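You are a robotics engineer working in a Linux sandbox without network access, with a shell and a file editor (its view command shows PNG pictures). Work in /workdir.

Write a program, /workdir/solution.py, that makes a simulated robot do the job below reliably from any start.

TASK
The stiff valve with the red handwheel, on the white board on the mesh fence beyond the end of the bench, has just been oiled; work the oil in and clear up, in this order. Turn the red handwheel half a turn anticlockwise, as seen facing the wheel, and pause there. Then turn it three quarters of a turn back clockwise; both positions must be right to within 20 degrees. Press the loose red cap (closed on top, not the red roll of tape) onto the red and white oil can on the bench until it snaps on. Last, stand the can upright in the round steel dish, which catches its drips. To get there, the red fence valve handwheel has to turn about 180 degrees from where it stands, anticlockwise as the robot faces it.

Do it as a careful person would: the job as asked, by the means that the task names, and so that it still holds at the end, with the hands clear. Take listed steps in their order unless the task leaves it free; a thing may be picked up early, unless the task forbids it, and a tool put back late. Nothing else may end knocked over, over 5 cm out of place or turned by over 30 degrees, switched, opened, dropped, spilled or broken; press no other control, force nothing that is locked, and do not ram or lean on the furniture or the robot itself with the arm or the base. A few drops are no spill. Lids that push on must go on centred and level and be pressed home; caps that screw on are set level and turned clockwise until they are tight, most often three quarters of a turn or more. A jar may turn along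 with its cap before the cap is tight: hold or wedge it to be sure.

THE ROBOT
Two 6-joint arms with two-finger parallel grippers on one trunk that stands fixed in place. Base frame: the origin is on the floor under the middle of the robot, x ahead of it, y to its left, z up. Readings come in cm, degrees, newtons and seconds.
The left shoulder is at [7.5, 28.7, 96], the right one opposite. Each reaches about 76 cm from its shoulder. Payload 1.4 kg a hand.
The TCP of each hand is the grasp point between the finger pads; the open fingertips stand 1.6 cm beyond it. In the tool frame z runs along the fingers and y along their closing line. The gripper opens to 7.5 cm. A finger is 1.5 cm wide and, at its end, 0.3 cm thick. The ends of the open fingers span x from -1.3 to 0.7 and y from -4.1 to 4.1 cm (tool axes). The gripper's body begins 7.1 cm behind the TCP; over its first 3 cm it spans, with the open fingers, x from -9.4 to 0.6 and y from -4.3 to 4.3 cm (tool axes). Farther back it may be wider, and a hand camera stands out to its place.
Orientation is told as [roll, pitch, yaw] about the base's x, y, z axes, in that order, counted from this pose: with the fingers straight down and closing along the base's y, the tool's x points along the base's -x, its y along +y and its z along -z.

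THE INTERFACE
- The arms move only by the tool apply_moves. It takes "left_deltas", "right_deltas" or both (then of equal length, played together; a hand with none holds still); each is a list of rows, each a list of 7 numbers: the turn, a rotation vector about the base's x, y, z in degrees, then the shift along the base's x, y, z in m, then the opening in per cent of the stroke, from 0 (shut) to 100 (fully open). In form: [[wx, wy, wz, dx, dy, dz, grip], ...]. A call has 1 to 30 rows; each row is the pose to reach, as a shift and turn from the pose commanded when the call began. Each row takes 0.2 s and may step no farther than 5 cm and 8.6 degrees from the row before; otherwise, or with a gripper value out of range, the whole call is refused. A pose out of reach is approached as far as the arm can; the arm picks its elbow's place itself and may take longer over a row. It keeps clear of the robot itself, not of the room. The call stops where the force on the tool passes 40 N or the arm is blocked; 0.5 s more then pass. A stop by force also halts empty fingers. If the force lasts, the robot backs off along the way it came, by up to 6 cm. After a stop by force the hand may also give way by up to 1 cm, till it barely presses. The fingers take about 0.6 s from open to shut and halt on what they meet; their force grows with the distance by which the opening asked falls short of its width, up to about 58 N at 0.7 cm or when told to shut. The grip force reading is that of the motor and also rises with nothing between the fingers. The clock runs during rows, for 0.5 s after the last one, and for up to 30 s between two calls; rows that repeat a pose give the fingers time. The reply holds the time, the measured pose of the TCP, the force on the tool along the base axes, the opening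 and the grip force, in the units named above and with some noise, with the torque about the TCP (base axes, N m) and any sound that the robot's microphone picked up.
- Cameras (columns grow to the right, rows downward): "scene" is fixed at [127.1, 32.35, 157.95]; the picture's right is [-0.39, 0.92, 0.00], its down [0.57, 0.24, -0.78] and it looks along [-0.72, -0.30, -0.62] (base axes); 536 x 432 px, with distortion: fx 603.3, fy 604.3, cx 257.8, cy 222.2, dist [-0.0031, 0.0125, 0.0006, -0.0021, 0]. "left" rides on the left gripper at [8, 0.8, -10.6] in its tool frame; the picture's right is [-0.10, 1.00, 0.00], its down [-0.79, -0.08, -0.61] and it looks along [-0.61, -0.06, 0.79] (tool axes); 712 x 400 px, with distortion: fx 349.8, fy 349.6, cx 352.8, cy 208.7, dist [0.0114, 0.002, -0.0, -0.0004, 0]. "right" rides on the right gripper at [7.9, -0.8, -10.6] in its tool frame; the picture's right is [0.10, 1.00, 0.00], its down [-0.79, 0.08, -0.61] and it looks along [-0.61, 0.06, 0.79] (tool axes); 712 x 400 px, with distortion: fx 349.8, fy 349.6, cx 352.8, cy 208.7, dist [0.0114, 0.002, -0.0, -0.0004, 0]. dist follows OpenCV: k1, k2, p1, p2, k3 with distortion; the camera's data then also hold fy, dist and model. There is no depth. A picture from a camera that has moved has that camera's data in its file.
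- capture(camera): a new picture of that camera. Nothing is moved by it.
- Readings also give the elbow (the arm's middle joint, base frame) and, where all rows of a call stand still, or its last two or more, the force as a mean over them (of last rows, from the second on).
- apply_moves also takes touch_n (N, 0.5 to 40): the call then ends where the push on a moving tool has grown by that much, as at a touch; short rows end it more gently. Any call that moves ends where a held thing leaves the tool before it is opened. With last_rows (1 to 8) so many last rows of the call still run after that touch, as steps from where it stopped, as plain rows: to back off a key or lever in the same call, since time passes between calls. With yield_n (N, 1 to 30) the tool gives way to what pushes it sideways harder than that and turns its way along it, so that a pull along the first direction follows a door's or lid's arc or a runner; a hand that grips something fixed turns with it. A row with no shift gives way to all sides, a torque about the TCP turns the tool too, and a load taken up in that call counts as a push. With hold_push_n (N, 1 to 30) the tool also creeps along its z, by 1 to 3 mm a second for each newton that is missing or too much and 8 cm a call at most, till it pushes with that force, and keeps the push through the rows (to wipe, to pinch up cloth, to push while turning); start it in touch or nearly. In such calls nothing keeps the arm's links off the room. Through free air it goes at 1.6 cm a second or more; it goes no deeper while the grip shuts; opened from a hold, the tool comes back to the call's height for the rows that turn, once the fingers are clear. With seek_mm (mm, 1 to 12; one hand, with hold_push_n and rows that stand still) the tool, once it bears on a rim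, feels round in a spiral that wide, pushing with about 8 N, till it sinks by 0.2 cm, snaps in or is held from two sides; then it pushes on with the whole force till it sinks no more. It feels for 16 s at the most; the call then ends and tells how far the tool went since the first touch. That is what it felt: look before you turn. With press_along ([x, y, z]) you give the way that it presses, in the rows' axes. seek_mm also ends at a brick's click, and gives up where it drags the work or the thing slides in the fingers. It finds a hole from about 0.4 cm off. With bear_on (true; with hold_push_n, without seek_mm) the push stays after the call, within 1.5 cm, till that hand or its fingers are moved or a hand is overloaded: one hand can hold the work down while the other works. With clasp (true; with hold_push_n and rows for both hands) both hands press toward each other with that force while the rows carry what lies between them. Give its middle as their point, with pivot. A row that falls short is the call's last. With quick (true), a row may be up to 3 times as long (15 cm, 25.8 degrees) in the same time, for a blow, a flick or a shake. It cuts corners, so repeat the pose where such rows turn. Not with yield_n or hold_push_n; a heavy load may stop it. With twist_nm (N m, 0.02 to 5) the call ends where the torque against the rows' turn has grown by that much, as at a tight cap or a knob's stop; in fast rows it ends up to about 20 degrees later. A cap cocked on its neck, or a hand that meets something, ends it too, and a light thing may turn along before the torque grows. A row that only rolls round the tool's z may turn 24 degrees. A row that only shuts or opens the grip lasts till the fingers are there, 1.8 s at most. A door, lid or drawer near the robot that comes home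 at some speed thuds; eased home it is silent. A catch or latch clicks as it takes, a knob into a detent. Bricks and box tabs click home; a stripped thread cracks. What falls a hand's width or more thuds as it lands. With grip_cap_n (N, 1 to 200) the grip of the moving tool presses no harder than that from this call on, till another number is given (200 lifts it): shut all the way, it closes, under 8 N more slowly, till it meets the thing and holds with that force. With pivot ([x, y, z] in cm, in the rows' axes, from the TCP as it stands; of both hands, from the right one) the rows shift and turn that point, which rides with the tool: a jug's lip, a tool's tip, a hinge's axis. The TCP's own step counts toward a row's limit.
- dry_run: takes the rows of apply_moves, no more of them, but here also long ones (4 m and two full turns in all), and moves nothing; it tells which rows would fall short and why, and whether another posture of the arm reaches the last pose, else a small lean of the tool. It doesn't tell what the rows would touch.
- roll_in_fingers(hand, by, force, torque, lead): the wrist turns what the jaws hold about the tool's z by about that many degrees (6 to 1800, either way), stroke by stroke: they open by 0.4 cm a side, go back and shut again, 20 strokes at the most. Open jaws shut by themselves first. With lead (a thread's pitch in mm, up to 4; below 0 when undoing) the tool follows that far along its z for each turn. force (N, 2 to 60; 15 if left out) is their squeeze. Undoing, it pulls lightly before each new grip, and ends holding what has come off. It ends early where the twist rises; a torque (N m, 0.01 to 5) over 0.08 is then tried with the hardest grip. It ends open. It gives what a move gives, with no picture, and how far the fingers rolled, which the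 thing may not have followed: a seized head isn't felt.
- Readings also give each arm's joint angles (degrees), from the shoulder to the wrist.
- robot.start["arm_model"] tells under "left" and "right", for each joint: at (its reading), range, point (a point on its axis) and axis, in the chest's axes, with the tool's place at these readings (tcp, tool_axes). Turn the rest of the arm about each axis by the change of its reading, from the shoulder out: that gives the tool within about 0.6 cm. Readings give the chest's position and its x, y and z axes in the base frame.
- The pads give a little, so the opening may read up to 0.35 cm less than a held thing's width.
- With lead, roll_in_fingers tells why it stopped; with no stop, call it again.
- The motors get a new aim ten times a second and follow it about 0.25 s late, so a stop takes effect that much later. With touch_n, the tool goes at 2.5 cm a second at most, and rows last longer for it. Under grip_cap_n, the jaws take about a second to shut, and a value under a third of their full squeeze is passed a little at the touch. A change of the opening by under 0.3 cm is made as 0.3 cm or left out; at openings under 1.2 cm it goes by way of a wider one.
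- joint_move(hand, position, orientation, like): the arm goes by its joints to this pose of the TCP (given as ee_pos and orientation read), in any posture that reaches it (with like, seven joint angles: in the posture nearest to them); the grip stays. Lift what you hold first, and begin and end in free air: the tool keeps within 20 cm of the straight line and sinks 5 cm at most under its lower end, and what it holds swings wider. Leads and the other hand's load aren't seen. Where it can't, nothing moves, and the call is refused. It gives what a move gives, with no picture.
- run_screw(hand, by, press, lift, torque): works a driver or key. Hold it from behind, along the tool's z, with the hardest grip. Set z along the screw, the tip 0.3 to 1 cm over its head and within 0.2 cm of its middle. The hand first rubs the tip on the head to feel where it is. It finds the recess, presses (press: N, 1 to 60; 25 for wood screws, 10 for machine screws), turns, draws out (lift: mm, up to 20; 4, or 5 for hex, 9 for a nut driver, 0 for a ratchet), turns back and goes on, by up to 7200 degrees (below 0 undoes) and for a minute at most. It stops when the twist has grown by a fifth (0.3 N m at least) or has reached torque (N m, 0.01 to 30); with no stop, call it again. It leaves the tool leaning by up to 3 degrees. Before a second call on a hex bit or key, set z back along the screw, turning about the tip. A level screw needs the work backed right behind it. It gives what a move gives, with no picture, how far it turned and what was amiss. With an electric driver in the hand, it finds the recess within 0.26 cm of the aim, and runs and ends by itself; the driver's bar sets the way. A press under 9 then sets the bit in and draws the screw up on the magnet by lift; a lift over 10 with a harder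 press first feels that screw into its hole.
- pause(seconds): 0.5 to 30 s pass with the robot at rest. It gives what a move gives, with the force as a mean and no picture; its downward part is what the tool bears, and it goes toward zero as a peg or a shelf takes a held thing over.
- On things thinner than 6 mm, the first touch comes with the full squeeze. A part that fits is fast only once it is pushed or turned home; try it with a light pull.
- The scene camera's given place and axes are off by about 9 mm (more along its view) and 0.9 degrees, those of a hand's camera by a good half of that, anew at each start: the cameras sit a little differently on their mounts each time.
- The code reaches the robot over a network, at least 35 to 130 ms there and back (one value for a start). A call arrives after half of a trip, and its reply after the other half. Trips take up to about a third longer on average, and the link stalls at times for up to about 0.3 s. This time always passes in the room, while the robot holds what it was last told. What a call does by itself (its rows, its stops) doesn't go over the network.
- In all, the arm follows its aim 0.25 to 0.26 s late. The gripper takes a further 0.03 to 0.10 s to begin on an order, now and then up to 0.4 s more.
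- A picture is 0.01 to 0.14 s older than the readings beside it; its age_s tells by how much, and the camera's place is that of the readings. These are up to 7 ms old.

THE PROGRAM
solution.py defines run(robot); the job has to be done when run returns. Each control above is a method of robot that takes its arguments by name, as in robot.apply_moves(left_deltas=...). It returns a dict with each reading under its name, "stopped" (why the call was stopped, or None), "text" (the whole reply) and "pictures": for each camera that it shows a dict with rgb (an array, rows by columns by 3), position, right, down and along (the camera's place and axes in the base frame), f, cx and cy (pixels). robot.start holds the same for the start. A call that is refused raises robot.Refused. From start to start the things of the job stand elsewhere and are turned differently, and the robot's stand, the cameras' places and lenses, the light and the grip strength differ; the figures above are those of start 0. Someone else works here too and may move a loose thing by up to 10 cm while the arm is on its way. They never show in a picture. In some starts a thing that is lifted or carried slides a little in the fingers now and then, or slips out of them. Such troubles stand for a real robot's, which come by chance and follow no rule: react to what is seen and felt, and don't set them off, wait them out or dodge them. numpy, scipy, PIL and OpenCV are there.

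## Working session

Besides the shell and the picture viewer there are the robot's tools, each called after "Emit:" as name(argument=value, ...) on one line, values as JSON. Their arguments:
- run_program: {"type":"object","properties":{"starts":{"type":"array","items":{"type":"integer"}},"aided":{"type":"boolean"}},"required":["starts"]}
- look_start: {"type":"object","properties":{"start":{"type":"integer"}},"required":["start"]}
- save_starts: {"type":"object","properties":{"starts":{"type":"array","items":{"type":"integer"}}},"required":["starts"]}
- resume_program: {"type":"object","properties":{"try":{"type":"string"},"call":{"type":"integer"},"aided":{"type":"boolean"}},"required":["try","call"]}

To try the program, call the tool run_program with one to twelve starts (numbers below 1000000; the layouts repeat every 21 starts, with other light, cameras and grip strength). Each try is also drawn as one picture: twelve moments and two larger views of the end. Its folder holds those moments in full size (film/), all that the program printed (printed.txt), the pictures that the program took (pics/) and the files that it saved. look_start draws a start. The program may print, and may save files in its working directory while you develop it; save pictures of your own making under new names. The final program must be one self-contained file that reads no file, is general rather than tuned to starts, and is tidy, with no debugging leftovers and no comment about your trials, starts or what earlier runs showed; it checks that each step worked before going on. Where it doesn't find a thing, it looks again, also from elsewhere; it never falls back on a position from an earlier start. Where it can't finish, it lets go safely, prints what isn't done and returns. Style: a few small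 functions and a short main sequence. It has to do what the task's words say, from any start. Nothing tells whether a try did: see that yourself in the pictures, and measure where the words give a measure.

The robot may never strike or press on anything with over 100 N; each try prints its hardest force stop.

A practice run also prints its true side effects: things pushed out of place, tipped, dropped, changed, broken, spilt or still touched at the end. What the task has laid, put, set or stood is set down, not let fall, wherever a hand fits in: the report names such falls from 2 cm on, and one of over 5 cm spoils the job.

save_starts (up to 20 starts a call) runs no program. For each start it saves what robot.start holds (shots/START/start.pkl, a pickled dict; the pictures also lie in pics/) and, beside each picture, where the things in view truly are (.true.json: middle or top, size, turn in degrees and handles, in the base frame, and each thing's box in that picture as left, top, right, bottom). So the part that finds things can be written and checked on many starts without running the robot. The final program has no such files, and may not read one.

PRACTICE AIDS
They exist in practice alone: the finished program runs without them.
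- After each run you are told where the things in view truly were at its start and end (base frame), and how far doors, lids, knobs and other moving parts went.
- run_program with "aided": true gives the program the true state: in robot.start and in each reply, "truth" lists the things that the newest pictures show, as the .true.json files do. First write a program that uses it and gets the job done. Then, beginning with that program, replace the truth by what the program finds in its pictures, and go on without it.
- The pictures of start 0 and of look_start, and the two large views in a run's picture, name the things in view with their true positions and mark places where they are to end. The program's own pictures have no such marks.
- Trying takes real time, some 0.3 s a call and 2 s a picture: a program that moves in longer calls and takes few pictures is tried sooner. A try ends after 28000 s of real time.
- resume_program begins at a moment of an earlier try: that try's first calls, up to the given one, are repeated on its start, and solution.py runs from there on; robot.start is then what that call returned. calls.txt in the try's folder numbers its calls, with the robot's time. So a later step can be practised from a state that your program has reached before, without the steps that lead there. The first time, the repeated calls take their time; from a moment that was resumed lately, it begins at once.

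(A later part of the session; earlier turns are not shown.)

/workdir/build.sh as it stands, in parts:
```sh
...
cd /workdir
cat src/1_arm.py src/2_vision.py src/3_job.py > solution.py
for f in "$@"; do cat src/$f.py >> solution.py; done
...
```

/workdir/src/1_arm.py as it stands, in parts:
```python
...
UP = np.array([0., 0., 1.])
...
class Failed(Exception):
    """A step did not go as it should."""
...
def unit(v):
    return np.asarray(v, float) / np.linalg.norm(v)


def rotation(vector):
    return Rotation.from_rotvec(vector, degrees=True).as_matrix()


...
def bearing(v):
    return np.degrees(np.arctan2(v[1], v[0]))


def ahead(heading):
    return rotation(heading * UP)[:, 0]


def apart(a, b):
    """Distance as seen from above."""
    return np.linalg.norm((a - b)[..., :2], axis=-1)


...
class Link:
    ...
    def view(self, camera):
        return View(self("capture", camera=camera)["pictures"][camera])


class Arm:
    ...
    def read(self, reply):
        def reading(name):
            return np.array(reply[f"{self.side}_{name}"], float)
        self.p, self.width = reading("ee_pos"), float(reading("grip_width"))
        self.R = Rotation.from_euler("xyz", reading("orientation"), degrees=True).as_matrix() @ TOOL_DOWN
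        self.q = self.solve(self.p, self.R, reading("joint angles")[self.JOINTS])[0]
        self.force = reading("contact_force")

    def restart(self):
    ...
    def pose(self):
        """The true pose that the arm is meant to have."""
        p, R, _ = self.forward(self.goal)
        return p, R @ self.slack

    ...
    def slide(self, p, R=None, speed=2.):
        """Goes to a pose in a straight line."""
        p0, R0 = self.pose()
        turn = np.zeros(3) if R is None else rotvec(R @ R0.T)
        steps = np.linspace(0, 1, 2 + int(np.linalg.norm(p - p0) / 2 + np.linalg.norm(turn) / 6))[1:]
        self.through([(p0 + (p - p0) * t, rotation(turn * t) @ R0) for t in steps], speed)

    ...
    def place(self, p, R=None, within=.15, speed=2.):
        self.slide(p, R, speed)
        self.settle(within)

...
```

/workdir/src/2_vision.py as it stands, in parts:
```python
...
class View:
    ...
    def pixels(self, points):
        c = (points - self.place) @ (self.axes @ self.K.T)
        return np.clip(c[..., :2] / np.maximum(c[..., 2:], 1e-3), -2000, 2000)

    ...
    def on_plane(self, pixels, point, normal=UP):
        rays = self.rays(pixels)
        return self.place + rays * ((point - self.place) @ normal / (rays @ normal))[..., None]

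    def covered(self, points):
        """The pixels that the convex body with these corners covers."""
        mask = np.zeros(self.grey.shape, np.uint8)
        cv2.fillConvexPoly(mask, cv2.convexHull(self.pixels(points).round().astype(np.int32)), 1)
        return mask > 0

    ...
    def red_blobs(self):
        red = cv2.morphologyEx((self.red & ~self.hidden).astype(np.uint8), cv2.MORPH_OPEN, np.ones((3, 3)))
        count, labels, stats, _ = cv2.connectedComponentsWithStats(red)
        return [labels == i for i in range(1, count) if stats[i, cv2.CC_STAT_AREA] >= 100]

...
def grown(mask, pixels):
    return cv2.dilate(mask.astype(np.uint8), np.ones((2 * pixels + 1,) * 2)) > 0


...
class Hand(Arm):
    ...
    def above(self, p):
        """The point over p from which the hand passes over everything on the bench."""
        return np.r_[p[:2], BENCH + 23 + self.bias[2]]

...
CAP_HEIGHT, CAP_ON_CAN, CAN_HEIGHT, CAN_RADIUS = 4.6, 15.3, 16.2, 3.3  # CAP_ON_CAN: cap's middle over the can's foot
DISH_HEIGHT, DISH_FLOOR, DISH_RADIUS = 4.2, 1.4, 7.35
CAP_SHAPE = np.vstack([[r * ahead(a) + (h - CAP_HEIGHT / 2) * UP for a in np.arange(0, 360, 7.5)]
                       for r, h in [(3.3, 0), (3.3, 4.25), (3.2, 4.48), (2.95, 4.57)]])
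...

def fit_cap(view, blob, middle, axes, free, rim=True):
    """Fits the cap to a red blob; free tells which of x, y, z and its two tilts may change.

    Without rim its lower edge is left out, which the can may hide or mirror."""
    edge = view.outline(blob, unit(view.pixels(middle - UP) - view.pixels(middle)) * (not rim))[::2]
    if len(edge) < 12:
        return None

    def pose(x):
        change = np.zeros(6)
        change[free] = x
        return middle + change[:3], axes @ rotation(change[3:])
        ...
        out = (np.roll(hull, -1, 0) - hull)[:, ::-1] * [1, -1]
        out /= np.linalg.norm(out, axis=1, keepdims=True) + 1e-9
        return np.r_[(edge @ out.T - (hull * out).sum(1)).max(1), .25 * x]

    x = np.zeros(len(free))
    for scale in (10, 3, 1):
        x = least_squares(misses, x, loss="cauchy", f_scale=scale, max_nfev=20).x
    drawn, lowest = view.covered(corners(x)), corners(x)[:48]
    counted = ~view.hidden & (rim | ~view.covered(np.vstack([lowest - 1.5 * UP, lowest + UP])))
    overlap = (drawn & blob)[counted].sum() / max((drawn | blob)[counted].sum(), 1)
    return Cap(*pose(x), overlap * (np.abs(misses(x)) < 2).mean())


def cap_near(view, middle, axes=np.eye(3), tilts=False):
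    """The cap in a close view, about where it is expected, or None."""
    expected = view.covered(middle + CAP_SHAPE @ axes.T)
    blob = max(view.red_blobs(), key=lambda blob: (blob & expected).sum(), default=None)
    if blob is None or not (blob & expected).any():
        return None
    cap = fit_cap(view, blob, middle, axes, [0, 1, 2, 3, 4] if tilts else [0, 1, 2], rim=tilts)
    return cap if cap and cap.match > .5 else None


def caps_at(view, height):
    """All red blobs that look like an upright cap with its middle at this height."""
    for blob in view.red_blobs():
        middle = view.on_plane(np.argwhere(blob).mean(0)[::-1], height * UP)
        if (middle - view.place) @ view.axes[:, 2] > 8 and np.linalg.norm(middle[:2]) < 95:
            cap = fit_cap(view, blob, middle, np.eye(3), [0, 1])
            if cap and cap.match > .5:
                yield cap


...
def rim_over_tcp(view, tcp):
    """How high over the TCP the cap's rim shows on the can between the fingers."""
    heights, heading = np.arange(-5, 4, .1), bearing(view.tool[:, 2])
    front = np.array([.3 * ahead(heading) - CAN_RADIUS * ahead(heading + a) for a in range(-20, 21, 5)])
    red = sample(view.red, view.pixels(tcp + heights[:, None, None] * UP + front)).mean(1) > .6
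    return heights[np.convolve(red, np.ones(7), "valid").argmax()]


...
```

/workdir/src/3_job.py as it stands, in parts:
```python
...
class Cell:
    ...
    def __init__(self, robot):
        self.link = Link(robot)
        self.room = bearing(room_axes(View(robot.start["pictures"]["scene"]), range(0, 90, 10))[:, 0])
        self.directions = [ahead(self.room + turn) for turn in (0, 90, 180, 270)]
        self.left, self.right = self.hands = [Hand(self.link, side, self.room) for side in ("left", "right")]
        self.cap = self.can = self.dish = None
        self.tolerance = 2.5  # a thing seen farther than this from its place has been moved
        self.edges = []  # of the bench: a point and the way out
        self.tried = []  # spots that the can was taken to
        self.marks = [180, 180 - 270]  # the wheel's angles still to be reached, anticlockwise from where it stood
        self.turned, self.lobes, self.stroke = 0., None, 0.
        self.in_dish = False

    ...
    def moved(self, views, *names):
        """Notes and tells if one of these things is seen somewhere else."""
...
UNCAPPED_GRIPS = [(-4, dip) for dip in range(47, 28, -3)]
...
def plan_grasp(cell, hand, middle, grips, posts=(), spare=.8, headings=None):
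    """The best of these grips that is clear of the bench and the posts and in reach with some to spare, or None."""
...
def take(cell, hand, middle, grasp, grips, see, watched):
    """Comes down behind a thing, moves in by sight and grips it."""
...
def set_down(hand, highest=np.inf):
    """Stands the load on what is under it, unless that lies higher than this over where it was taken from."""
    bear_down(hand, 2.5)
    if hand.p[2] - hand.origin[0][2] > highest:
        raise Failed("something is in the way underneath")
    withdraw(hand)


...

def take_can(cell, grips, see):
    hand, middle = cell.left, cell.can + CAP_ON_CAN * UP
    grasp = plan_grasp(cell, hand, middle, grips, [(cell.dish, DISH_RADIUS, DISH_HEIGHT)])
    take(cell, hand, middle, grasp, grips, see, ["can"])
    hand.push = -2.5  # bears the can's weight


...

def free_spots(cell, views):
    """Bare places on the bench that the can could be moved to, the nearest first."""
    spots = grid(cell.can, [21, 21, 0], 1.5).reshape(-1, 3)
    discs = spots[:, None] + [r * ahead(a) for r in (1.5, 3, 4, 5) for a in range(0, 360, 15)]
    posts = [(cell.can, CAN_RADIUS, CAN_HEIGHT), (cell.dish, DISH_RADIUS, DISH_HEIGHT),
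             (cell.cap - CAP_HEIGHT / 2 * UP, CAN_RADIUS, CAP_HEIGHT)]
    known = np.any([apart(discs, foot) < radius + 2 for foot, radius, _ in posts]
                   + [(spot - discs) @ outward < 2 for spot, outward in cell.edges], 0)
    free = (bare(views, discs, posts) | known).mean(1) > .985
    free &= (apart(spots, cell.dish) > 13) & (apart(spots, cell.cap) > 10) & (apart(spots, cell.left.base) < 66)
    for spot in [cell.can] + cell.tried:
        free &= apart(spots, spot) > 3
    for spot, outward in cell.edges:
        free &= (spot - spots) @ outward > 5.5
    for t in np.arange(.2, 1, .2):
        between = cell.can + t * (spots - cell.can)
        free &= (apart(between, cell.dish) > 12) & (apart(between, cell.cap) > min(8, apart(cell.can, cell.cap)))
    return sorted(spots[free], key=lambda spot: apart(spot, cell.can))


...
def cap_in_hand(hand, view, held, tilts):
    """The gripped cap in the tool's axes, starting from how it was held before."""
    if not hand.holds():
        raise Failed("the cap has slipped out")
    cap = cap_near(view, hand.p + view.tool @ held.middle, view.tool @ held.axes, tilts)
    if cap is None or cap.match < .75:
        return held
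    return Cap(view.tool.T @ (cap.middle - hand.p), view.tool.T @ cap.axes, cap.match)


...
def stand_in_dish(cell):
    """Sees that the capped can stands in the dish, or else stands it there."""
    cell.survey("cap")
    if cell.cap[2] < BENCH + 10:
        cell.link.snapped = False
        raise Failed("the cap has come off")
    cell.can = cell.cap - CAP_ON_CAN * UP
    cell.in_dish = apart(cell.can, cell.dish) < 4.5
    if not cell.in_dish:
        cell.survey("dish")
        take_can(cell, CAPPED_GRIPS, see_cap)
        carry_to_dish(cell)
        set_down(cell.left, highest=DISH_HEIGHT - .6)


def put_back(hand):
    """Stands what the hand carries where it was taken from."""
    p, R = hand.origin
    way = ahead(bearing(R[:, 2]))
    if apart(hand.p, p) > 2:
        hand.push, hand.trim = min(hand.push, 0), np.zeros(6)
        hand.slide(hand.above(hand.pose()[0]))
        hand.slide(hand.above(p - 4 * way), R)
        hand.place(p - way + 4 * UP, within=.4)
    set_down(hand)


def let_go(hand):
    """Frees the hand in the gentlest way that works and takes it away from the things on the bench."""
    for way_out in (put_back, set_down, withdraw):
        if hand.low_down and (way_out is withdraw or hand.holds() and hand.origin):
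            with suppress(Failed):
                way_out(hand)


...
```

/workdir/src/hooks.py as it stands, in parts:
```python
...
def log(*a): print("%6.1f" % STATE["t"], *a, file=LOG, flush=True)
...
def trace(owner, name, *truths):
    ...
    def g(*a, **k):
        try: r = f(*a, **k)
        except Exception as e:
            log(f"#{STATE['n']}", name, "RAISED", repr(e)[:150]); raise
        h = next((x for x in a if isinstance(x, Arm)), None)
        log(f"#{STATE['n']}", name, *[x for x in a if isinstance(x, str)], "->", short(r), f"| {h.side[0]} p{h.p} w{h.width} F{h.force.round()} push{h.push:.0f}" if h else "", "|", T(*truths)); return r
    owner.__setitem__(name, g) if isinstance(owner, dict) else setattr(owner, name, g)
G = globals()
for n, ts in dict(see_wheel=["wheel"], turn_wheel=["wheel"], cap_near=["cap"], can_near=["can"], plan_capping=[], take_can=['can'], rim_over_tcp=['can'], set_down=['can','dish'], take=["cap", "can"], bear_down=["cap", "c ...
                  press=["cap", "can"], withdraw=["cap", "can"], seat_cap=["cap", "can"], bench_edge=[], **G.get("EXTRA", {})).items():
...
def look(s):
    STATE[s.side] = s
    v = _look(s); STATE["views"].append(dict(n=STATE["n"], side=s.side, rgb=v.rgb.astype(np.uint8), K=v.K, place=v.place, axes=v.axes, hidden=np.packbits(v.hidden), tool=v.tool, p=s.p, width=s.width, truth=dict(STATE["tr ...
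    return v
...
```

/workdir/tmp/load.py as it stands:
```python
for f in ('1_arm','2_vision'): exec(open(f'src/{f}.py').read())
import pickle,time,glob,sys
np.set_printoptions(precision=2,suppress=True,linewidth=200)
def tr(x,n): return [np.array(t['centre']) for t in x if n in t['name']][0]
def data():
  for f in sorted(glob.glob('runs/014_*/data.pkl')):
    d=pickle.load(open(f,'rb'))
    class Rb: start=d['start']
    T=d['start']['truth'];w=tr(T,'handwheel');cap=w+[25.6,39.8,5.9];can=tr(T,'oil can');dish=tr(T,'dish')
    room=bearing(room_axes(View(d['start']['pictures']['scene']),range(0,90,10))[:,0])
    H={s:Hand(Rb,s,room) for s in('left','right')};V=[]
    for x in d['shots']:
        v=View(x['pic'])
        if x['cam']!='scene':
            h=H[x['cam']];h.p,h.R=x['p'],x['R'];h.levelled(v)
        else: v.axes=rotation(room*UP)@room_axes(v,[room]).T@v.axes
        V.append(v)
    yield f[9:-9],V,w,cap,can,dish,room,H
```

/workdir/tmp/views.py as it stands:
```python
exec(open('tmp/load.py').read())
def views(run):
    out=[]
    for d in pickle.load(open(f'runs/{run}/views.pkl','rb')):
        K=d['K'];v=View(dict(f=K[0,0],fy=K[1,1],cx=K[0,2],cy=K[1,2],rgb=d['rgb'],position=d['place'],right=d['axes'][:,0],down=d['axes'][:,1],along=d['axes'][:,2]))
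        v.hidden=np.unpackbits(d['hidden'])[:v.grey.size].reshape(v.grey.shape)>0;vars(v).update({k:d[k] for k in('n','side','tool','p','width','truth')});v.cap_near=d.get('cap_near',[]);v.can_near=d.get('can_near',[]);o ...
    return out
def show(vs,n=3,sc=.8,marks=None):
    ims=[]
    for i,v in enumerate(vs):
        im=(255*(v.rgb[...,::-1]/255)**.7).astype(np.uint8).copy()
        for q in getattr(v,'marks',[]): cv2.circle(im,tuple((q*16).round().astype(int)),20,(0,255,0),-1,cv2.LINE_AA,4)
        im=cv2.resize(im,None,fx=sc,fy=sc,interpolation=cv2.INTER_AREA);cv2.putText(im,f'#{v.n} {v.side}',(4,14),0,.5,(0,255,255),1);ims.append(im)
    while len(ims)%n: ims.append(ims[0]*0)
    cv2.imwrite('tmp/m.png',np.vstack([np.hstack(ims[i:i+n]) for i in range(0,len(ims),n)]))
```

View /workdir/tmp/m.png

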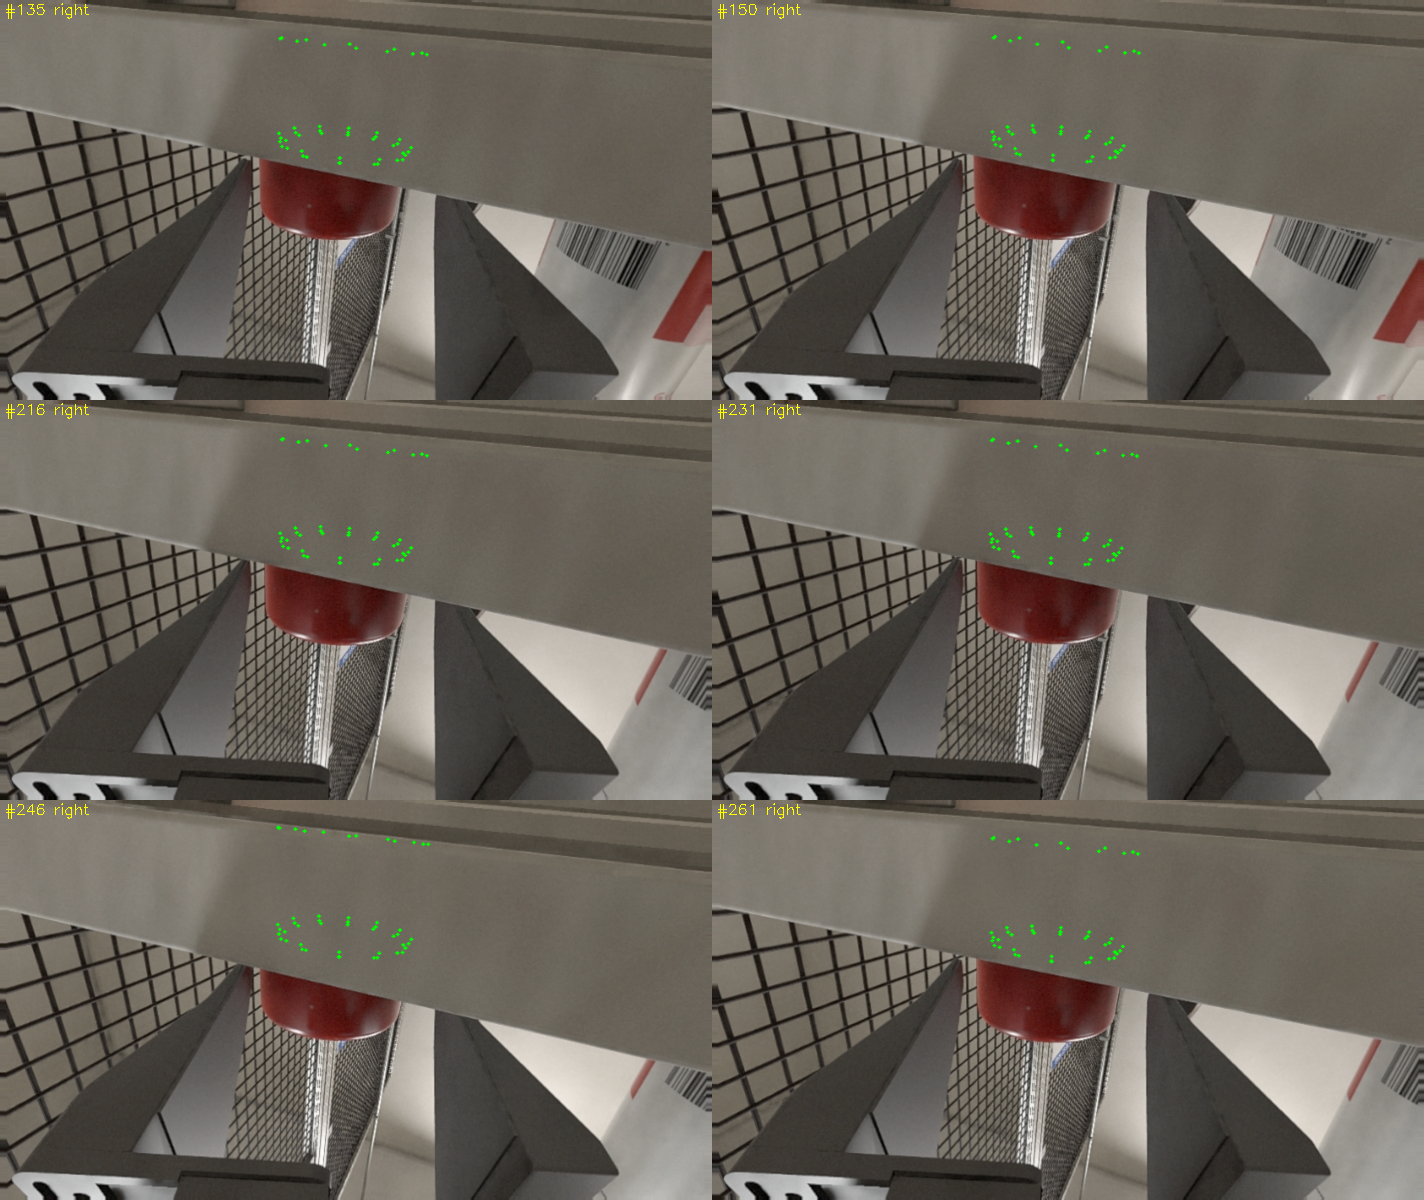

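```bash
cd /workdir; cat > tmp/t42.py <<'E'
exec(open('tmp/views.py').read())
old_near=cap_near
exec(open('tmp/new_cap.py').read())
for run in sorted(glob.glob('runs/02[67]_*/views.pkl')):
    run=run.split('/')[1];out=[]
    for v in views(run):
        for a,k in v.cap_near:
            c0,c1=old_near(v,*a,**k),cap_near(v,*a,**k)
            kind='s' if len(a)==1 else 'T' if a[2] else 'o'
            out.append(f"{kind}{c0.match if c0 else 0:.2f}>{c1.match if c1 else 0:.2f}"+(f"(d{np.linalg.norm(c0.middle-c1.middle):.1f})" if c0 and c1 and np.linalg.norm(c0.middle-c1.middle)>.1 else '')+(f"{(c1.middle-a[0]).round(1)}" if c1 and not c0 else ''))
    print(run,*out,flush=True)
E
cat > tmp/new_cap.py <<'E'
import inspect
src=open('src/2_vision.py').read()
s=src[src.index('def fit_cap'):src.index('def caps_at')]
s=s.replace("lowest + UP])","lowest + 2.3 * UP])").replace("def fit_cap","def fit_cap2")
s=s.replace('''    overlap = (drawn''','''    blob = filled(np.argwhere(blob & counted)[:, ::-1], blob.shape)
    overlap = (drawn''')
s=s[:s.index('def cap_near')]+'''
def filled(pixels, shape):
    mask = np.zeros(shape, np.uint8)
    if len(pixels): cv2.fillConvexPoly(mask, cv2.convexHull(pixels.round().astype(np.int32)), 1)
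    return mask > 0

def cap_near(view, middle, axes=np.eye(3), tilts=False):
    """The cap in a close view, about where it is expected, or None."""
    off = cv2.distanceTransform((~view.covered(middle + CAP_SHAPE @ axes.T)).astype(np.uint8), cv2.DIST_L2, 3)
    blob = max(view.red_blobs(), key=lambda blob: np.exp(-off[blob] / 40).sum(), default=None)
    if blob is None:
        return None
    if off[blob].mean() > 10:
        middle = view.on_plane(np.argwhere(blob).mean(0)[::-1], middle, ahead(bearing(middle - view.place)))
    cap = fit_cap2(view, blob, middle, axes, [0, 1, 2, 3, 4] if tilts else [0, 1, 2], rim=tilts)
    return cap if cap and cap.match > .5 else None
'''
exec(s)
E
time python tmp/t42.py
```

```text
026_start42 s0.81>0.81 T0.96>0.97 T0.90>0.91 o0.91>0.90 s0.87>0.87
026_start43 s0.96>0.96 T0.96>0.97 T0.98>0.98 o0.81>0.80 s0.83>0.83
026_start44 s0.94>0.96 T0.95>0.96 T0.96>0.97 o0.95>0.96 s0.88>0.88
026_start45 s0.96>0.97 T0.88>0.89 T0.92>0.92 o0.97>0.97 s0.90>0.90
026_start46 s0.92>0.92 T0.96>0.97 T0.96>0.97 o0.95>0.95 s0.91>0.91
026_start47 s0.96>0.96 T0.94>0.95 T0.94>0.95 o0.95>0.95 s0.92>0.92
026_start48
026_start49 s0.96>0.97 T0.96>0.97 T0.94>0.95 o0.94>0.95 s0.92>0.92 s0.87>0.87
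026_start50 s0.96>0.96 T0.88>0.88 T0.81>0.78 o0.80>0.77 s0.86>0.87
026_start51 s0.96>0.97 T0.93>0.94 T0.95>0.95 o0.95>0.95 s0.89>0.89
026_start52 s0.96>0.96 T0.66>0.66 T0.70>0.71 o0.00>0.00 s0.83>0.83
027_start53 s0.89>0.90 T0.89>0.89 T0.94>0.94 o0.95>0.95 s0.90>0.90
027_start54 s0.96>0.97 T0.95>0.96 T0.94>0.95 o0.86>0.86 s0.90>0.90
027_start55 s0.96>0.97 T0.94>0.95 T0.96>0.97 o0.90>0.90 s0.88>0.88
027_start56 s0.96>0.96 T0.94>0.95 T0.93>0.94 o0.98>0.98 s0.92>0.90
027_start57 s0.96>0.97 T0.94>0.95 T0.95>0.96 o0.95>0.95 s0.92>0.93 s0.90>0.89 s0.90>0.90 s0.91>0.90
027_start58 s0.90>0.91 T0.93>0.94 T0.96>0.96 o0.94>0.94 s0.93>0.94
027_start59 s0.00>0.86[-0.7 -1.   3.1] s0.00>0.81[-0.9 -1.   3.1] s0.00>0.81[-1.3 -1.   3. ] s0.00>0.75[-1.3 -1.   3. ] s0.00>0.66[-1.1 -1.   3.2] s0.00>0.78[-1.2 -0.9  3.1] s0.00>0.79[-1.3 -1.   3. ] s0.00>0.78[-1.2 -1.   2.9] s0.00>0.76[-1.3 -0.9  3. ] s0.00>0.76[-1.3 -1.   3. ] s0.00>0.60[-1.3 -1.   3.2] s0.00>0.75[-1.4 -1.   3. ] s0.82>0.83 T0.73>0.74 T0.71>0.73 o0.52>0.53
027_start60 s0.90>0.90 T0.88>0.88 T0.72>0.74 o0.00>0.00 s0.97>0.97 s0.87>0.87
027_start61 s0.96>0.96 T0.85>0.86 T0.94>0.95 o0.94>0.94 s0.92>0.92
027_start62
027_start69 s0.97>0.97 T0.89>0.90 T0.97>0.97 o0.88>0.88 s0.90>0.91
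real	0m35.736s
user	0m30.912s
sys	0m4.066s
```

```bash
cd /workdir; cat > tmp/a.py <<'E'
exec(open('tmp/views.py').read());exec(open('tmp/new_cap.py').read().replace("cap.match > .5","cap.match > .05"))
out=[]
for run in ['026_start52','027_start60','027_start59']:
  for v in [v for v in views(run) if v.cap_near and len(v.cap_near[0][0])>1][1:3]:
    a,k=v.cap_near[0];c=cap_near(v,*a,**k);print(run,v.n,c and (c.middle-a[0],c.match))
    P=v.pixels(c.middle+CAP_SHAPE@c.axes.T) if c else v.pixels(a[0]+CAP_SHAPE@a[1].T)
    v.marks=cv2.convexHull(P.astype(np.float32))[:,0]
    e=(v.red&~v.hidden);e=e&~cv2.erode(e.astype(np.uint8),np.ones((3,3))).astype(bool);v.rgb[e]=[0,120,255];out.append(v)
show(out,2,1)
E
python tmp/a.py
```

```text
026_start52 137 (array([ 0.06, -0.03,  0.11]), np.float64(0.7142422896776308))
026_start52 142 (array([ 0.08, -0.05, -0.22]), np.float64(0.39473816937116263))
027_start60 136 (array([0.07, 0.01, 0.03]), np.float64(0.74374965264821))
027_start60 141 (array([-0.13, -0.15, -0.17]), np.float64(0.4896348292191658))
027_start59 387 (array([0.77, 0.61, 0.02]), np.float64(0.729639214991652))
027_start59 392 (array([0.87, 0.74, 0.13]), np.float64(0.5270684728075146))
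```

View /workdir/tmp/m.png

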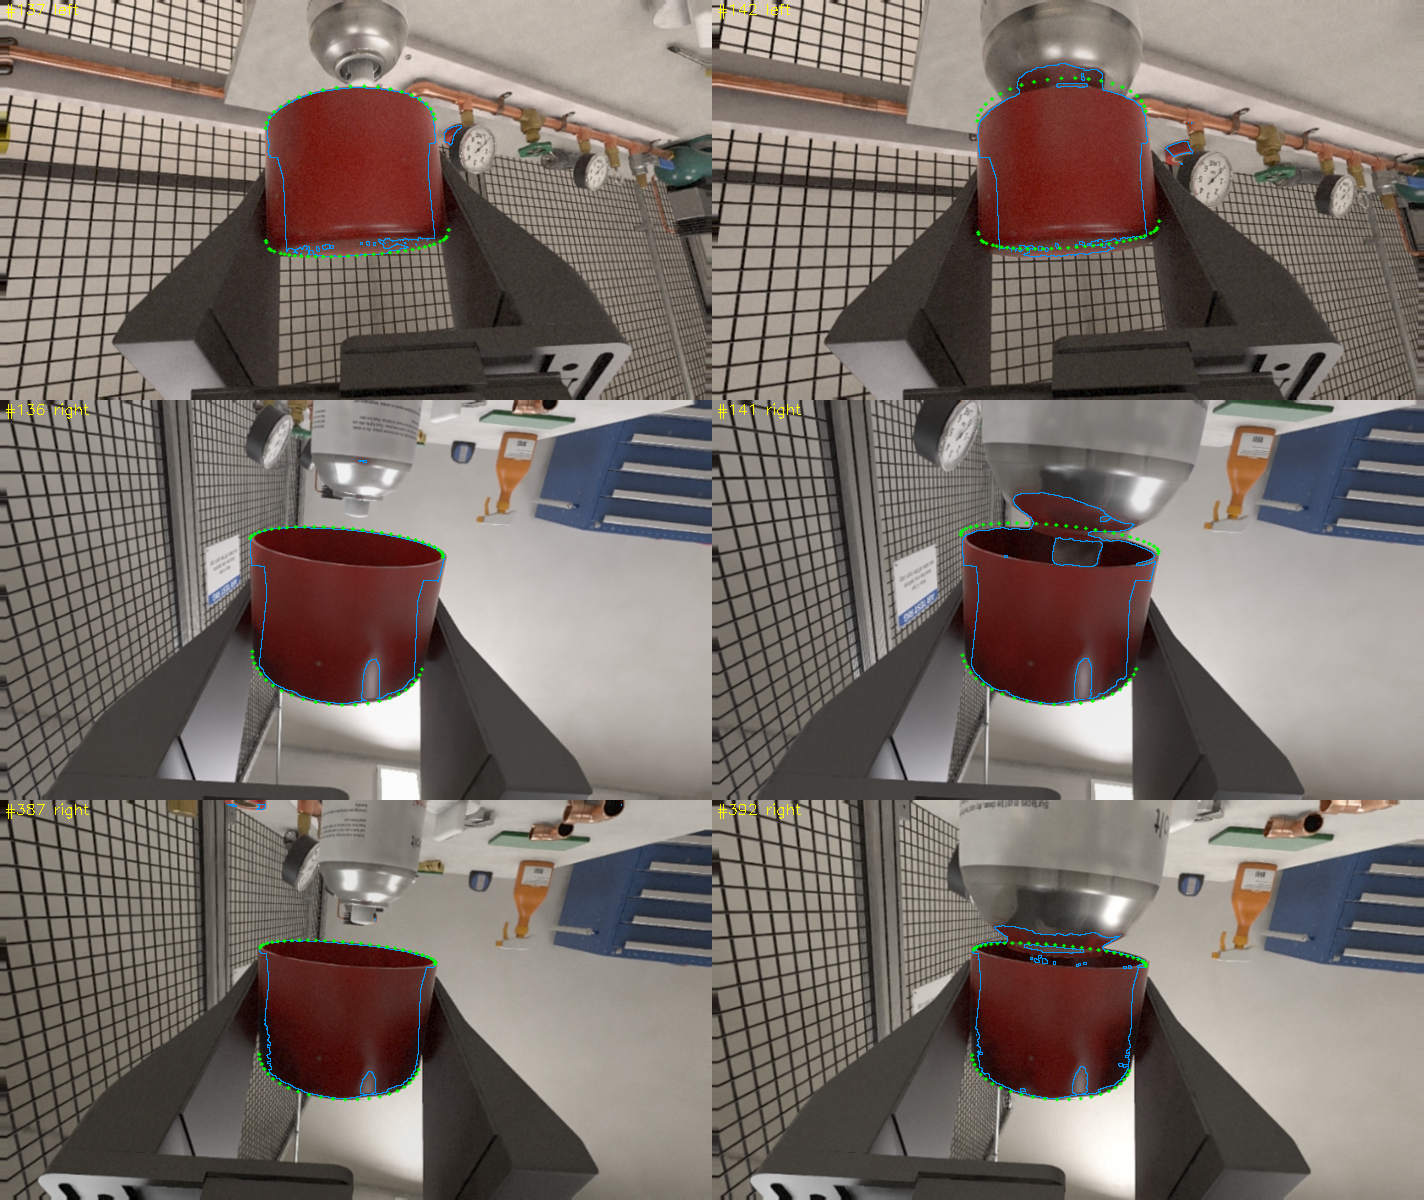

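```bash
cd /workdir; python - <<'E'
p='src/2_vision.py'; s=open(p).read()
s=s.replace("lowest + UP])","lowest + 2.3 * UP])")
s=s.replace("Without rim its lower edge is left out, which the can may hide or mirror.","Without rim its lower half is left out, which the bench may hide or the can mirror.")
old=s[s.index('def cap_near'):s.index('def caps_at')]
new='''def cap_near(view, middle, axes=np.eye(3), tilts=False):
    """The cap in a close view, about where it is expected, or None."""
    off = cv2.distanceTransform((~view.covered(middle + CAP_SHAPE @ axes.T)).astype(np.uint8), cv2.DIST_L2, 3)
    blob = max(view.red_blobs(), key=lambda blob: np.exp(-off[blob] / 40).sum(), default=None)
    if blob is None:
        return None
    if off[blob].mean() > 10:
        middle = view.on_plane(np.argwhere(blob).mean(0)[::-1], middle, ahead(bearing(middle - view.place)))
    blob = ~grown(~grown(blob, 12), 12)  # fills in highlights
    cap = fit_cap(view, blob, middle, axes, [0, 1, 2, 3, 4] if tilts else [0, 1, 2], rim=tilts)
    return cap if cap and cap.match > .5 else None


'''
s=s.replace(old,new); open(p,'w').write(s)
E
cat > tmp/t42.py <<'E'
exec(open('tmp/views.py').read())
for run in sorted(glob.glob('runs/02[67]_*/views.pkl')):
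    run=run.split('/')[1];out=[]
    for v in views(run):
        for a,k in v.cap_near:
            c1=cap_near(v,*a,**k)
            kind='s' if len(a)==1 else 'T' if a[2] else 'o'
            out.append(f"{kind}{c1.match if c1 else 0:.2f}"+(f"({np.linalg.norm(c1.middle-a[0]):.1f})" if c1 else ''))
    print(run,*out,flush=True)
E
python tmp/t42.py; grep -h rim_over runs/02[67]*/log.txt | awk '{print $5}' | tr '\n' ' '
```

```text
026_start42 s0.84(0.5) T0.96(0.3) T0.90(0.0) o0.89(0.0) s0.89(1.4)
026_start43 s0.96(1.5) T0.96(0.3) T0.98(0.0) o0.82(0.0) s0.87(1.3)
026_start44 s0.93(0.6) T0.95(0.1) T0.96(0.0) o0.95(0.1) s0.93(0.9)
026_start45 s0.96(0.6) T0.89(0.4) T0.92(0.0) o0.95(0.1) s0.94(0.5)
026_start46 s0.96(1.6) T0.96(0.9) T0.96(0.0) o0.94(0.2) s0.92(1.0)
026_start47 s0.95(1.4) T0.95(0.5) T0.94(0.1) o0.93(0.0) s0.97(0.3)
026_start48
026_start49 s0.96(1.6) T0.96(0.1) T0.94(0.0) o0.96(0.1) s0.94(0.4) s0.92(0.1)
026_start50 s0.96(0.8) T0.88(0.2) T0.81(0.2) o0.83(0.0) s0.94(0.6)
026_start51 s0.96(0.8) T0.93(0.2) T0.95(0.0) o0.93(0.1) s0.94(0.9)
026_start52 s0.96(1.1) T0.73(0.2) T0.81(0.1) o0.53(0.2) s0.91(0.9)
027_start53 s0.94(0.7) T0.88(0.1) T0.94(0.0) o0.97(0.0) s0.93(1.0)
027_start54 s0.96(1.4) T0.95(0.2) T0.94(0.0) o0.85(0.0) s0.93(0.3)
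027_start55 s0.96(1.5) T0.94(0.2) T0.96(0.0) o0.90(0.0) s0.94(0.8)
027_start56 s0.96(0.1) T0.94(0.3) T0.96(0.0) o0.96(0.1) s0.94(0.4)
027_start57 s0.96(1.6) T0.96(0.2) T0.95(0.0) o0.95(0.0) s0.98(0.4) s0.97(0.6) s0.96(0.3) s0.96(0.2)
027_start58 s0.89(1.0) T0.94(0.2) T0.96(0.4) o0.95(0.0) s0.98(1.6)
027_start59 s0.84(3.3) s0.81(3.4) s0.80(3.4) s0.75(3.4) s0.69(3.5) s0.76(3.4) s0.78(3.4) s0.78(3.3) s0.77(3.4) s0.77(3.4) s0.62(3.6) s0.76(3.4) s0.81(3.2) T0.80(1.0) T0.84(1.0) o0.71(1.3)
027_start60 s0.93(1.4) T0.88(0.3) T0.89(0.1) o0.72(0.3) s0.97(1.3) s0.91(0.2)
027_start61 s0.96(1.1) T0.90(0.4) T0.93(0.1) o0.93(0.2) s0.91(0.4)
027_start62
027_start69 s0.97(0.5) T0.89(0.3) T0.97(0.1) o0.86(0.0) s0.94(0.6)
1.70 1.60 1.70 1.70 1.60 1.80 1.80 1.90 1.90 1.90 1.80 1.80 1.70 1.80 1.70 1.70 1.70 1.00 1.80 1.80 1.80 1.80 1.70 1.70 1.70 1.70 1.70 1.70 1.70 1.70 1.70 1.60 1.60 1.50 1.70 1.70 1.80 -4.10 1.70 1.70 1.70 1.70 1.70 1.70 1.70 1.70 1.70 1.60 1.80 1.70 1.70 
```

```bash
cd /workdir; python - <<'E'
import re,glob
out=[]
for f in sorted(glob.glob('runs/0[12][0-9]_*/log.txt')):
    z=None;L=open(f).read().split('\n')
    for i,l in enumerate(L):
        m=re.search(r'l p\[ *([-\d.]+) +([-\d.]+) +([-\d.]+) *\].*can=\[([^\]]*)\]',l)
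        if ' take -> ' in l and m and 'take_can' in L[i+1]: z=float(m[3]);c=float(m[4].split(',')[2])
        elif 'bear_down ->' in l and z and m:
            out.append((f[5:-8],round(float(m[3])-z-(float(m[4].split(',')[2])-c),2)));z=None
        elif 'withdraw' in l: z=None
print([o[1] for o in out]); print([o for o in out if abs(o[1])>.35])
E
for s in 026_start42 026_start46 027_start60 027_start59 025_start38; do grep -m1 "cap_near -> " runs/$s/log.txt | cut -c1-140; grep -m1 see_wheel runs/$s/log.txt | cut -c1-80; done
```

```text
[0.47, 0.12, -0.49, 0.03, -0.21, -0.16, -0.04, -0.07, -0.16, -0.06, -0.15, -0.1, -0.09, -0.02, -0.06, -0.16, 0.6, -0.06, -0.12, 0.03, -0.16, -0.15, -0.11, -0.09, -0.07, -0.08, 5.73, 0.05, -0.09, -0.02, -0.18, -0.18, -0.14, -0.1, -0.09]
[('020_start29', 0.47), ('020_start38', -0.49), ('026_start49', 0.6), ('027_start57', 5.73)]
 167.6 #120 cap_near -> Cap([70.85 -1.98 74.05] tilt[0. 0.] m0.81)  | cap=[70.0, -2.1, 74.3]
   5.8 #5 see_wheel -> Wheel([ 44.44 -41.59  68.06] 12.1 m0.94) | r p[ 40.62 -35
 275.1 #199 cap_near -> Cap([70.34  5.76 75.73] tilt[0. 0.] m0.92)  | cap=[70.0, 4.9, 74.3]
   6.0 #5 see_wheel -> Wheel([ 43.92 -33.92  68.97] 12.0 m0.94) | r p[ 39.29 -28
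 180.4 #119 cap_near -> Cap([73.69  1.77 75.24] tilt[0. 0.] m0.90)  | cap=[73.5, 1.4, 74.3]
   6.1 #5 see_wheel -> Wheel([ 47.58 -37.91  68.64] 11.8 m0.95) | r p[ 43.66 -32
 201.7 #135 cap_near -> None  | cap=[73.5, 1.4, 74.3]
   6.3 #5 see_wheel -> Wheel([ 47.78 -37.41  69.33] 11.3 m0.97) | r p[ 43.99 -31
 172.7 #109 cap_near -> Cap([72.83  2.38 77.26] tilt[0. 0.] m0.70)  | cap=[73.5, 1.4, 74.3]
   6.2 #5 see_wheel -> Wheel([ 47.61 -37.37  69.33] 11.5 m0.96) | r p[ 43.82 -32
```

```bash
cd /workdir; python - <<'E'
p='src/1_arm.py'; s=open(p).read()
s=s.replace('''        self.p, self.width = reading("ee_pos"), float(reading("grip_width"))
''','''        self.p, self.width, self.squeeze = reading("ee_pos"), float(reading("grip_width")), float(reading("grip_force"))
''')
s=s.replace('''        self.force = reading("contact_force")
''','')
open(p,'w').write(s)
p='src/hooks.py'; s=open(p).read()
s=s.replace(' F{h.force.round()}','').replace("rim_over_tcp=['can']","can_seat=['can']")
open(p,'w').write(s)
p='src/3_job.py'; s=open(p).read()
s=s.replace("if cap is None or cap.match < .75:","if cap is None or cap.match < .7:")
old=s[s.index('def take_can('):s.index('def free_spots')]
new='''def can_seat(cell):
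    """How the can sits in the left hand, as numbers that change by 1 or more when it slides."""
    hand = cell.left
    rim = rim_over_tcp(hand.look(), hand.p) if cell.link.snapped else 0
    return np.array([hand.width / .18, hand.squeeze / 15, rim / .55])


def take_can(cell, grips, see):
    hand, middle = cell.left, cell.can + CAP_ON_CAN * UP
    grasp = plan_grasp(cell, hand, middle, grips, [(cell.dish, DISH_RADIUS, DISH_HEIGHT)])
    take(cell, hand, middle, grasp, grips, see, ["can"])
    hand.push, cell.seat = -2.5, can_seat(cell)  # the push bears the can's weight


def carry_can(cell, foot):
    """Moves the left hand's can, upright, till its foot is here. If it slides, it is to go down where it is."""
    hand, (p, R) = cell.left, cell.left.origin
    turn = bearing(foot - hand.base) - bearing(cell.can - hand.base)
    hand.place(p + foot - cell.can, rotation(turn * UP) @ R, within=.5)
    if np.abs(can_seat(cell) - cell.seat).max() > 1:
        hand.origin = hand.pose()
        raise Failed("the can has slid in the fingers")


def shift_can(cell, spot):
    take_can(cell, UNCAPPED_GRIPS, see_can)
    for foot in np.linspace(cell.can, spot, 2 + int(apart(spot, cell.can) / STRIDE)):
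        carry_can(cell, foot + LOW_CARRY * UP)
    carry_can(cell, spot + .8 * UP)
    cell.tried.append(spot)
    set_down(cell.left, highest=.9)


def carry_to_dish(cell):
    """Carries the gripped can low up to the dish, over its rim in one go, and down to just over its floor."""
    foot = cell.can
    for _ in range(14):
        way_left = apart(foot, cell.dish)
        far = way_left > 13.5
        carry_can(cell, foot + (LOW_CARRY if far else DISH_HEIGHT + 1.5) * UP)
        if not cell.moved(cell.views(), "dish"):
            if way_left < 1:
                return carry_can(cell, foot + (DISH_FLOOR + 1) * UP)
            foot = foot + (min(way_left - 13, STRIDE) if far else way_left) * unit(cell.dish - foot)
    raise Failed("the dish doesn't stay in one place")


'''
s=s.replace(old,'''STRIDE, LOW_CARRY = 4., 3.  # a can that slips down from so low and is dragged so far stays upright


'''+new)
s=s.replace('''        self.tried = []''','''        self.seat = None  # of the can in the fingers, as it was taken
        self.tried = []''')
s=s.replace("highest=DISH_HEIGHT - .6","highest=DISH_HEIGHT - .8")
old=s[s.index('def put_back('):s.index('def let_go')]
new='''def put_back(hand):
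    """Stands what the hand carries where it was taken from."""
    p, R = hand.origin
    way, height = ahead(bearing(R[:, 2])), min(hand.p[2] + 5, hand.above(p)[2])
    if apart(hand.p, p) > 2:
        hand.push, hand.trim = min(hand.push, 0), np.zeros(6)
        hand.slide(np.r_[hand.pose()[0][:2], height])
        hand.slide(np.r_[(p - 4 * way)[:2], height], R)
        hand.place(p - way + 4 * UP, within=.4)
    set_down(hand)


'''
s=s.replace(old,new)
open(p,'w').write(s)
E
grep -n "\.force" src/*.py; ./build.sh novalve hooks
```

```text
1203 solution.py
```

Emit:
run_program(starts=[57,59,62,49,40,23], aided=true)

```text
start 57: the program ran to its end; ended at 124 s after 126 calls; force stops 0; side effects: none; picture: runs/028_start57/film.png
truly, at the start (base frame, cm): red fence valve handwheel middle [44.5, -34.8, 68.4], turned to 360.0 degrees (shut 0.0, open 1440.0); penetrating oil can middle [57.6, 21.8, 80.1], turned -131.0 degrees; steel parts dish middle [62.7, 36.3, 74.1], turned -140.0 degrees; red tie tab middle [56.1, -36.6, 76.9], turned to -0.0 degrees (shut 0.0, open 25.0)
truly, at the end (base frame, cm): red fence valve handwheel middle [44.5, -34.8, 68.4], turned to 360.0 degrees (shut 0.0, open 1440.0); penetrating oil can middle [62.6, 36.2, 81.5], turned -115.0 degrees; steel parts dish middle [62.7, 36.3, 74.1], turned -140.0 degrees; lid middle [62.6, 36.2, 88.7], turned 162.0 degrees; red tie tab middle [56.1, -36.6, 76.9], turned to -0.0 degrees (shut 0.0, open 25.0)
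truly, parts that move: red fence valve handwheel turns from 0 (shut) to 1440 (open) degrees: 360 at the start, 360 to 360 on the way, 360 at the end; red tie tab turns from 0 (shut) to 25 (open) degrees: -0 at the start, -0 to -0 on the way, -0 at the end; yellow cable tie tail turns from 0 (shut) to 30 (open) degrees: -0 at the start, -0 to -0 on the way, -0 at the end; green bench valve handwheel turns from 0 (shut) to 1440 (open) degrees: 0 at the start, 0 to 0 on the way, 0 at the end; fittings drawer slides from 0 (shut) to 340 (open) mm: 0 at the start, 0 to 0 on the way, 0 at the end
All done.

start 59: the program ran to its end; ended at 140 s after 135 calls; force stops 0; side effects: none; picture: runs/028_start59/film.png
truly, at the start (base frame, cm): red fence valve handwheel middle [48.0, -38.4, 68.4], turned to 360.0 degrees (shut 0.0, open 1440.0); penetrating oil can middle [65.3, 12.0, 80.1], turned -120.0 degrees; steel parts dish middle [51.7, 26.8, 74.1], turned 63.0 degrees; red tie tab middle [59.6, -40.2, 76.9], turned to -0.0 degrees (shut 0.0, open 25.0)
truly, at the end (base frame, cm): red fence valve handwheel middle [48.0, -38.4, 68.4], turned to 360.0 degrees (shut 0.0, open 1440.0); penetrating oil can middle [50.9, 26.9, 81.5], turned -107.0 degrees; steel parts dish middle [51.7, 26.8, 74.1], turned 63.0 degrees; lid middle [50.9, 26.9, 88.7], turned 159.0 degrees
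truly, parts that move: red fence valve handwheel turns from 0 (shut) to 1440 (open) degrees: 360 at the start, 360 to 360 on the way, 360 at the end; red tie tab turns from 0 (shut) to 25 (open) degrees: -0 at the start, -0 to -0 on the way, -0 at the end; green bench valve handwheel turns from 0 (shut) to 1440 (open) degrees: 0 at the start, 0 to 0 on the way, 0 at the end; fittings drawer slides from 0 (shut) to 340 (open) mm: 0 at the start, 0 to 0 on the way, 0 at the end
All done.

start 62: the program ran to its end; ended at 260 s after 227 calls; force stops 0; side effects: none; picture: runs/028_start62/film.png
truly, at the start (base frame, cm): red fence valve handwheel middle [44.5, -34.8, 68.4], turned to 360.0 degrees (shut 0.0, open 1440.0); penetrating oil can middle [64.4, 11.9, 80.1], turned 135.0 degrees; steel parts dish middle [57.7, 33.4, 74.1], turned 125.0 degrees; red tie tab middle [56.1, -36.6, 76.9], turned to -0.0 degrees (shut 0.0, open 25.0)
truly, at the end (base frame, cm): red fence valve handwheel middle [44.5, -34.8, 68.4], turned to 360.0 degrees (shut 0.0, open 1440.0); penetrating oil can middle [56.4, 31.0, 81.5], turned 155.0 degrees; steel parts dish middle [57.4, 33.6, 74.1], turned 128.0 degrees; lid middle [56.4, 31.0, 88.7], turned 155.0 degrees; red tie tab middle [56.1, -36.6, 76.9], turned to -0.0 degrees (shut 0.0, open 25.0)
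truly, parts that move: red fence valve handwheel turns from 0 (shut) to 1440 (open) degrees: 360 at the start, 360 to 360 on the way, 360 at the end; red tie tab turns from 0 (shut) to 25 (open) degrees: -0 at the start, -0 to -0 on the way, -0 at the end; yellow cable tie tail turns from 0 (shut) to 30 (open) degrees: -0 at the start, -0 to -0 on the way, -0 at the end; green bench valve handwheel turns from 0 (shut) to 1440 (open) degrees: 0 at the start, 0 to 0 on the way, 0 at the end; fittings drawer slides from 0 (shut) to 340 (open) mm: 0 at the start, 0 to 0 on the way, 0 at the end; relief valve ring slides from 0 (shut) to 6 (open) mm: -0 at the start, -0 to -0 on the way, -0 at the end
Starting over: stopped in row 1 (left hand): the held thing left the tool; the commanded pose is now the measured one.
All done.

start 49: the program ran to its end; ended at 111 s after 120 calls; force stops 0; side effects: none; picture: runs/028_start49/film.png
truly, at the start (base frame, cm): red fence valve handwheel middle [44.5, -27.8, 68.4], turned to 360.0 degrees (shut 0.0, open 1440.0); penetrating oil can middle [60.7, 22.6, 80.1], turned 130.0 degrees; steel parts dish middle [50.7, 36.3, 74.1], turned -117.0 degrees; red tie tab middle [56.1, -29.5, 76.9], turned to -0.0 degrees (shut 0.0, open 25.0)
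truly, at the end (base frame, cm): red fence valve handwheel middle [44.5, -27.8, 68.4], turned to 360.0 degrees (shut 0.0, open 1440.0); penetrating oil can middle [50.8, 36.1, 81.5], turned 143.0 degrees; steel parts dish middle [50.7, 36.3, 74.1], turned -117.0 degrees; lid middle [50.8, 36.1, 88.7], turned 110.0 degrees; red tie tab middle [56.1, -29.5, 76.9], turned to -0.0 degrees (shut 0.0, open 25.0)
truly, parts that move: red fence valve handwheel turns from 0 (shut) to 1440 (open) degrees: 360 at the start, 360 to 360 on the way, 360 at the end; red tie tab turns from 0 (shut) to 25 (open) degrees: -0 at the start, -0 to -0 on the way, -0 at the end; yellow cable tie tail turns from 0 (shut) to 30 (open) degrees: -0 at the start, -0 to -0 on the way, -0 at the end; green bench valve handwheel turns from 0 (shut) to 1440 (open) degrees: 0 at the start, 0 to 0 on the way, 0 at the end; fittings drawer slides from 0 (shut) to 340 (open) mm: 0 at the start, 0 to 0 on the way, 0 at the end
All done.

start 40: the program ran to its end; ended at 117 s after 121 calls; force stops 0; side effects: none; picture: runs/028_start40/film.png
truly, at the start (base frame, cm): red fence valve handwheel middle [40.9, -31.3, 68.4], turned to 360.0 degrees (shut 0.0, open 1440.0); penetrating oil can middle [60.0, 20.1, 80.1], turned 127.0 degrees; steel parts dish middle [43.6, 31.6, 74.1], turned 178.0 degrees; red tie tab middle [52.5, -33.1, 76.9], turned to -0.0 degrees (shut 0.0, open 25.0); lid middle [66.5, 8.5, 74.3], turned 135.0 degrees
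truly, at the end (base frame, cm): red fence valve handwheel middle [40.9, -31.3, 68.4], turned to 360.0 degrees (shut 0.0, open 1440.0); penetrating oil can middle [43.8, 31.7, 81.5], turned 139.0 degrees; steel parts dish middle [43.6, 31.6, 74.1], turned 178.0 degrees; lid middle [43.8, 31.7, 88.7], turned 135.0 degrees; red tie tab middle [52.5, -33.1, 76.9], turned to -0.0 degrees (shut 0.0, open 25.0)
truly, parts that move: red fence valve handwheel turns from 0 (shut) to 1440 (open) degrees: 360 at the start, 360 to 360 on the way, 360 at the end; red tie tab turns from 0 (shut) to 25 (open) degrees: -0 at the start, -0 to -0 on the way, -0 at the end; yellow cable tie tail turns from 0 (shut) to 30 (open) degrees: -0 at the start, -0 to -0 on the way, -0 at the end; green bench valve handwheel turns from 0 (shut) to 1440 (open) degrees: 0 at the start, 0 to 0 on the way, 0 at the end; fittings drawer slides from 0 (shut) to 340 (open) mm: 0 at the start, 0 to 0 on the way, 0 at the end
All done.

start 23: the program ran to its end; ended at 122 s after 125 calls; force stops 0; side effects: none; picture: runs/028_start23/film.png
truly, at the start (base frame, cm): red fence valve handwheel middle [40.9, -38.4, 68.4], turned to 360.0 degrees (shut 0.0, open 1440.0); penetrating oil can middle [57.2, 11.1, 80.1], turned -42.0 degrees; steel parts dish middle [52.8, 28.3, 74.1], turned -56.0 degrees; red tie tab middle [52.5, -40.2, 76.9], turned to -0.0 degrees (shut 0.0, open 25.0)
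truly, at the end (base frame, cm): red fence valve handwheel middle [40.9, -38.4, 68.4], turned to 360.0 degrees (shut 0.0, open 1440.0); penetrating oil can middle [52.8, 27.6, 81.5], turned -25.0 degrees; steel parts dish middle [52.7, 28.3, 74.1], turned -56.0 degrees; lid middle [52.8, 27.6, 88.7], turned 162.0 degrees
truly, parts that move: red fence valve handwheel turns from 0 (shut) to 1440 (open) degrees: 360 at the start, 360 to 360 on the way, 360 at the end; red tie tab turns from 0 (shut) to 25 (open) degrees: -0 at the start, -0 to -0 on the way, -0 at the end; yellow cable tie tail turns from 0 (shut) to 30 (open) degrees: -0 at the start, -0 to -0 on the way, -0 at the end; green bench valve handwheel turns from 0 (shut) to 1440 (open) degrees: 0 at the start, 0 to 0 on the way, 0 at the end
All done.
```

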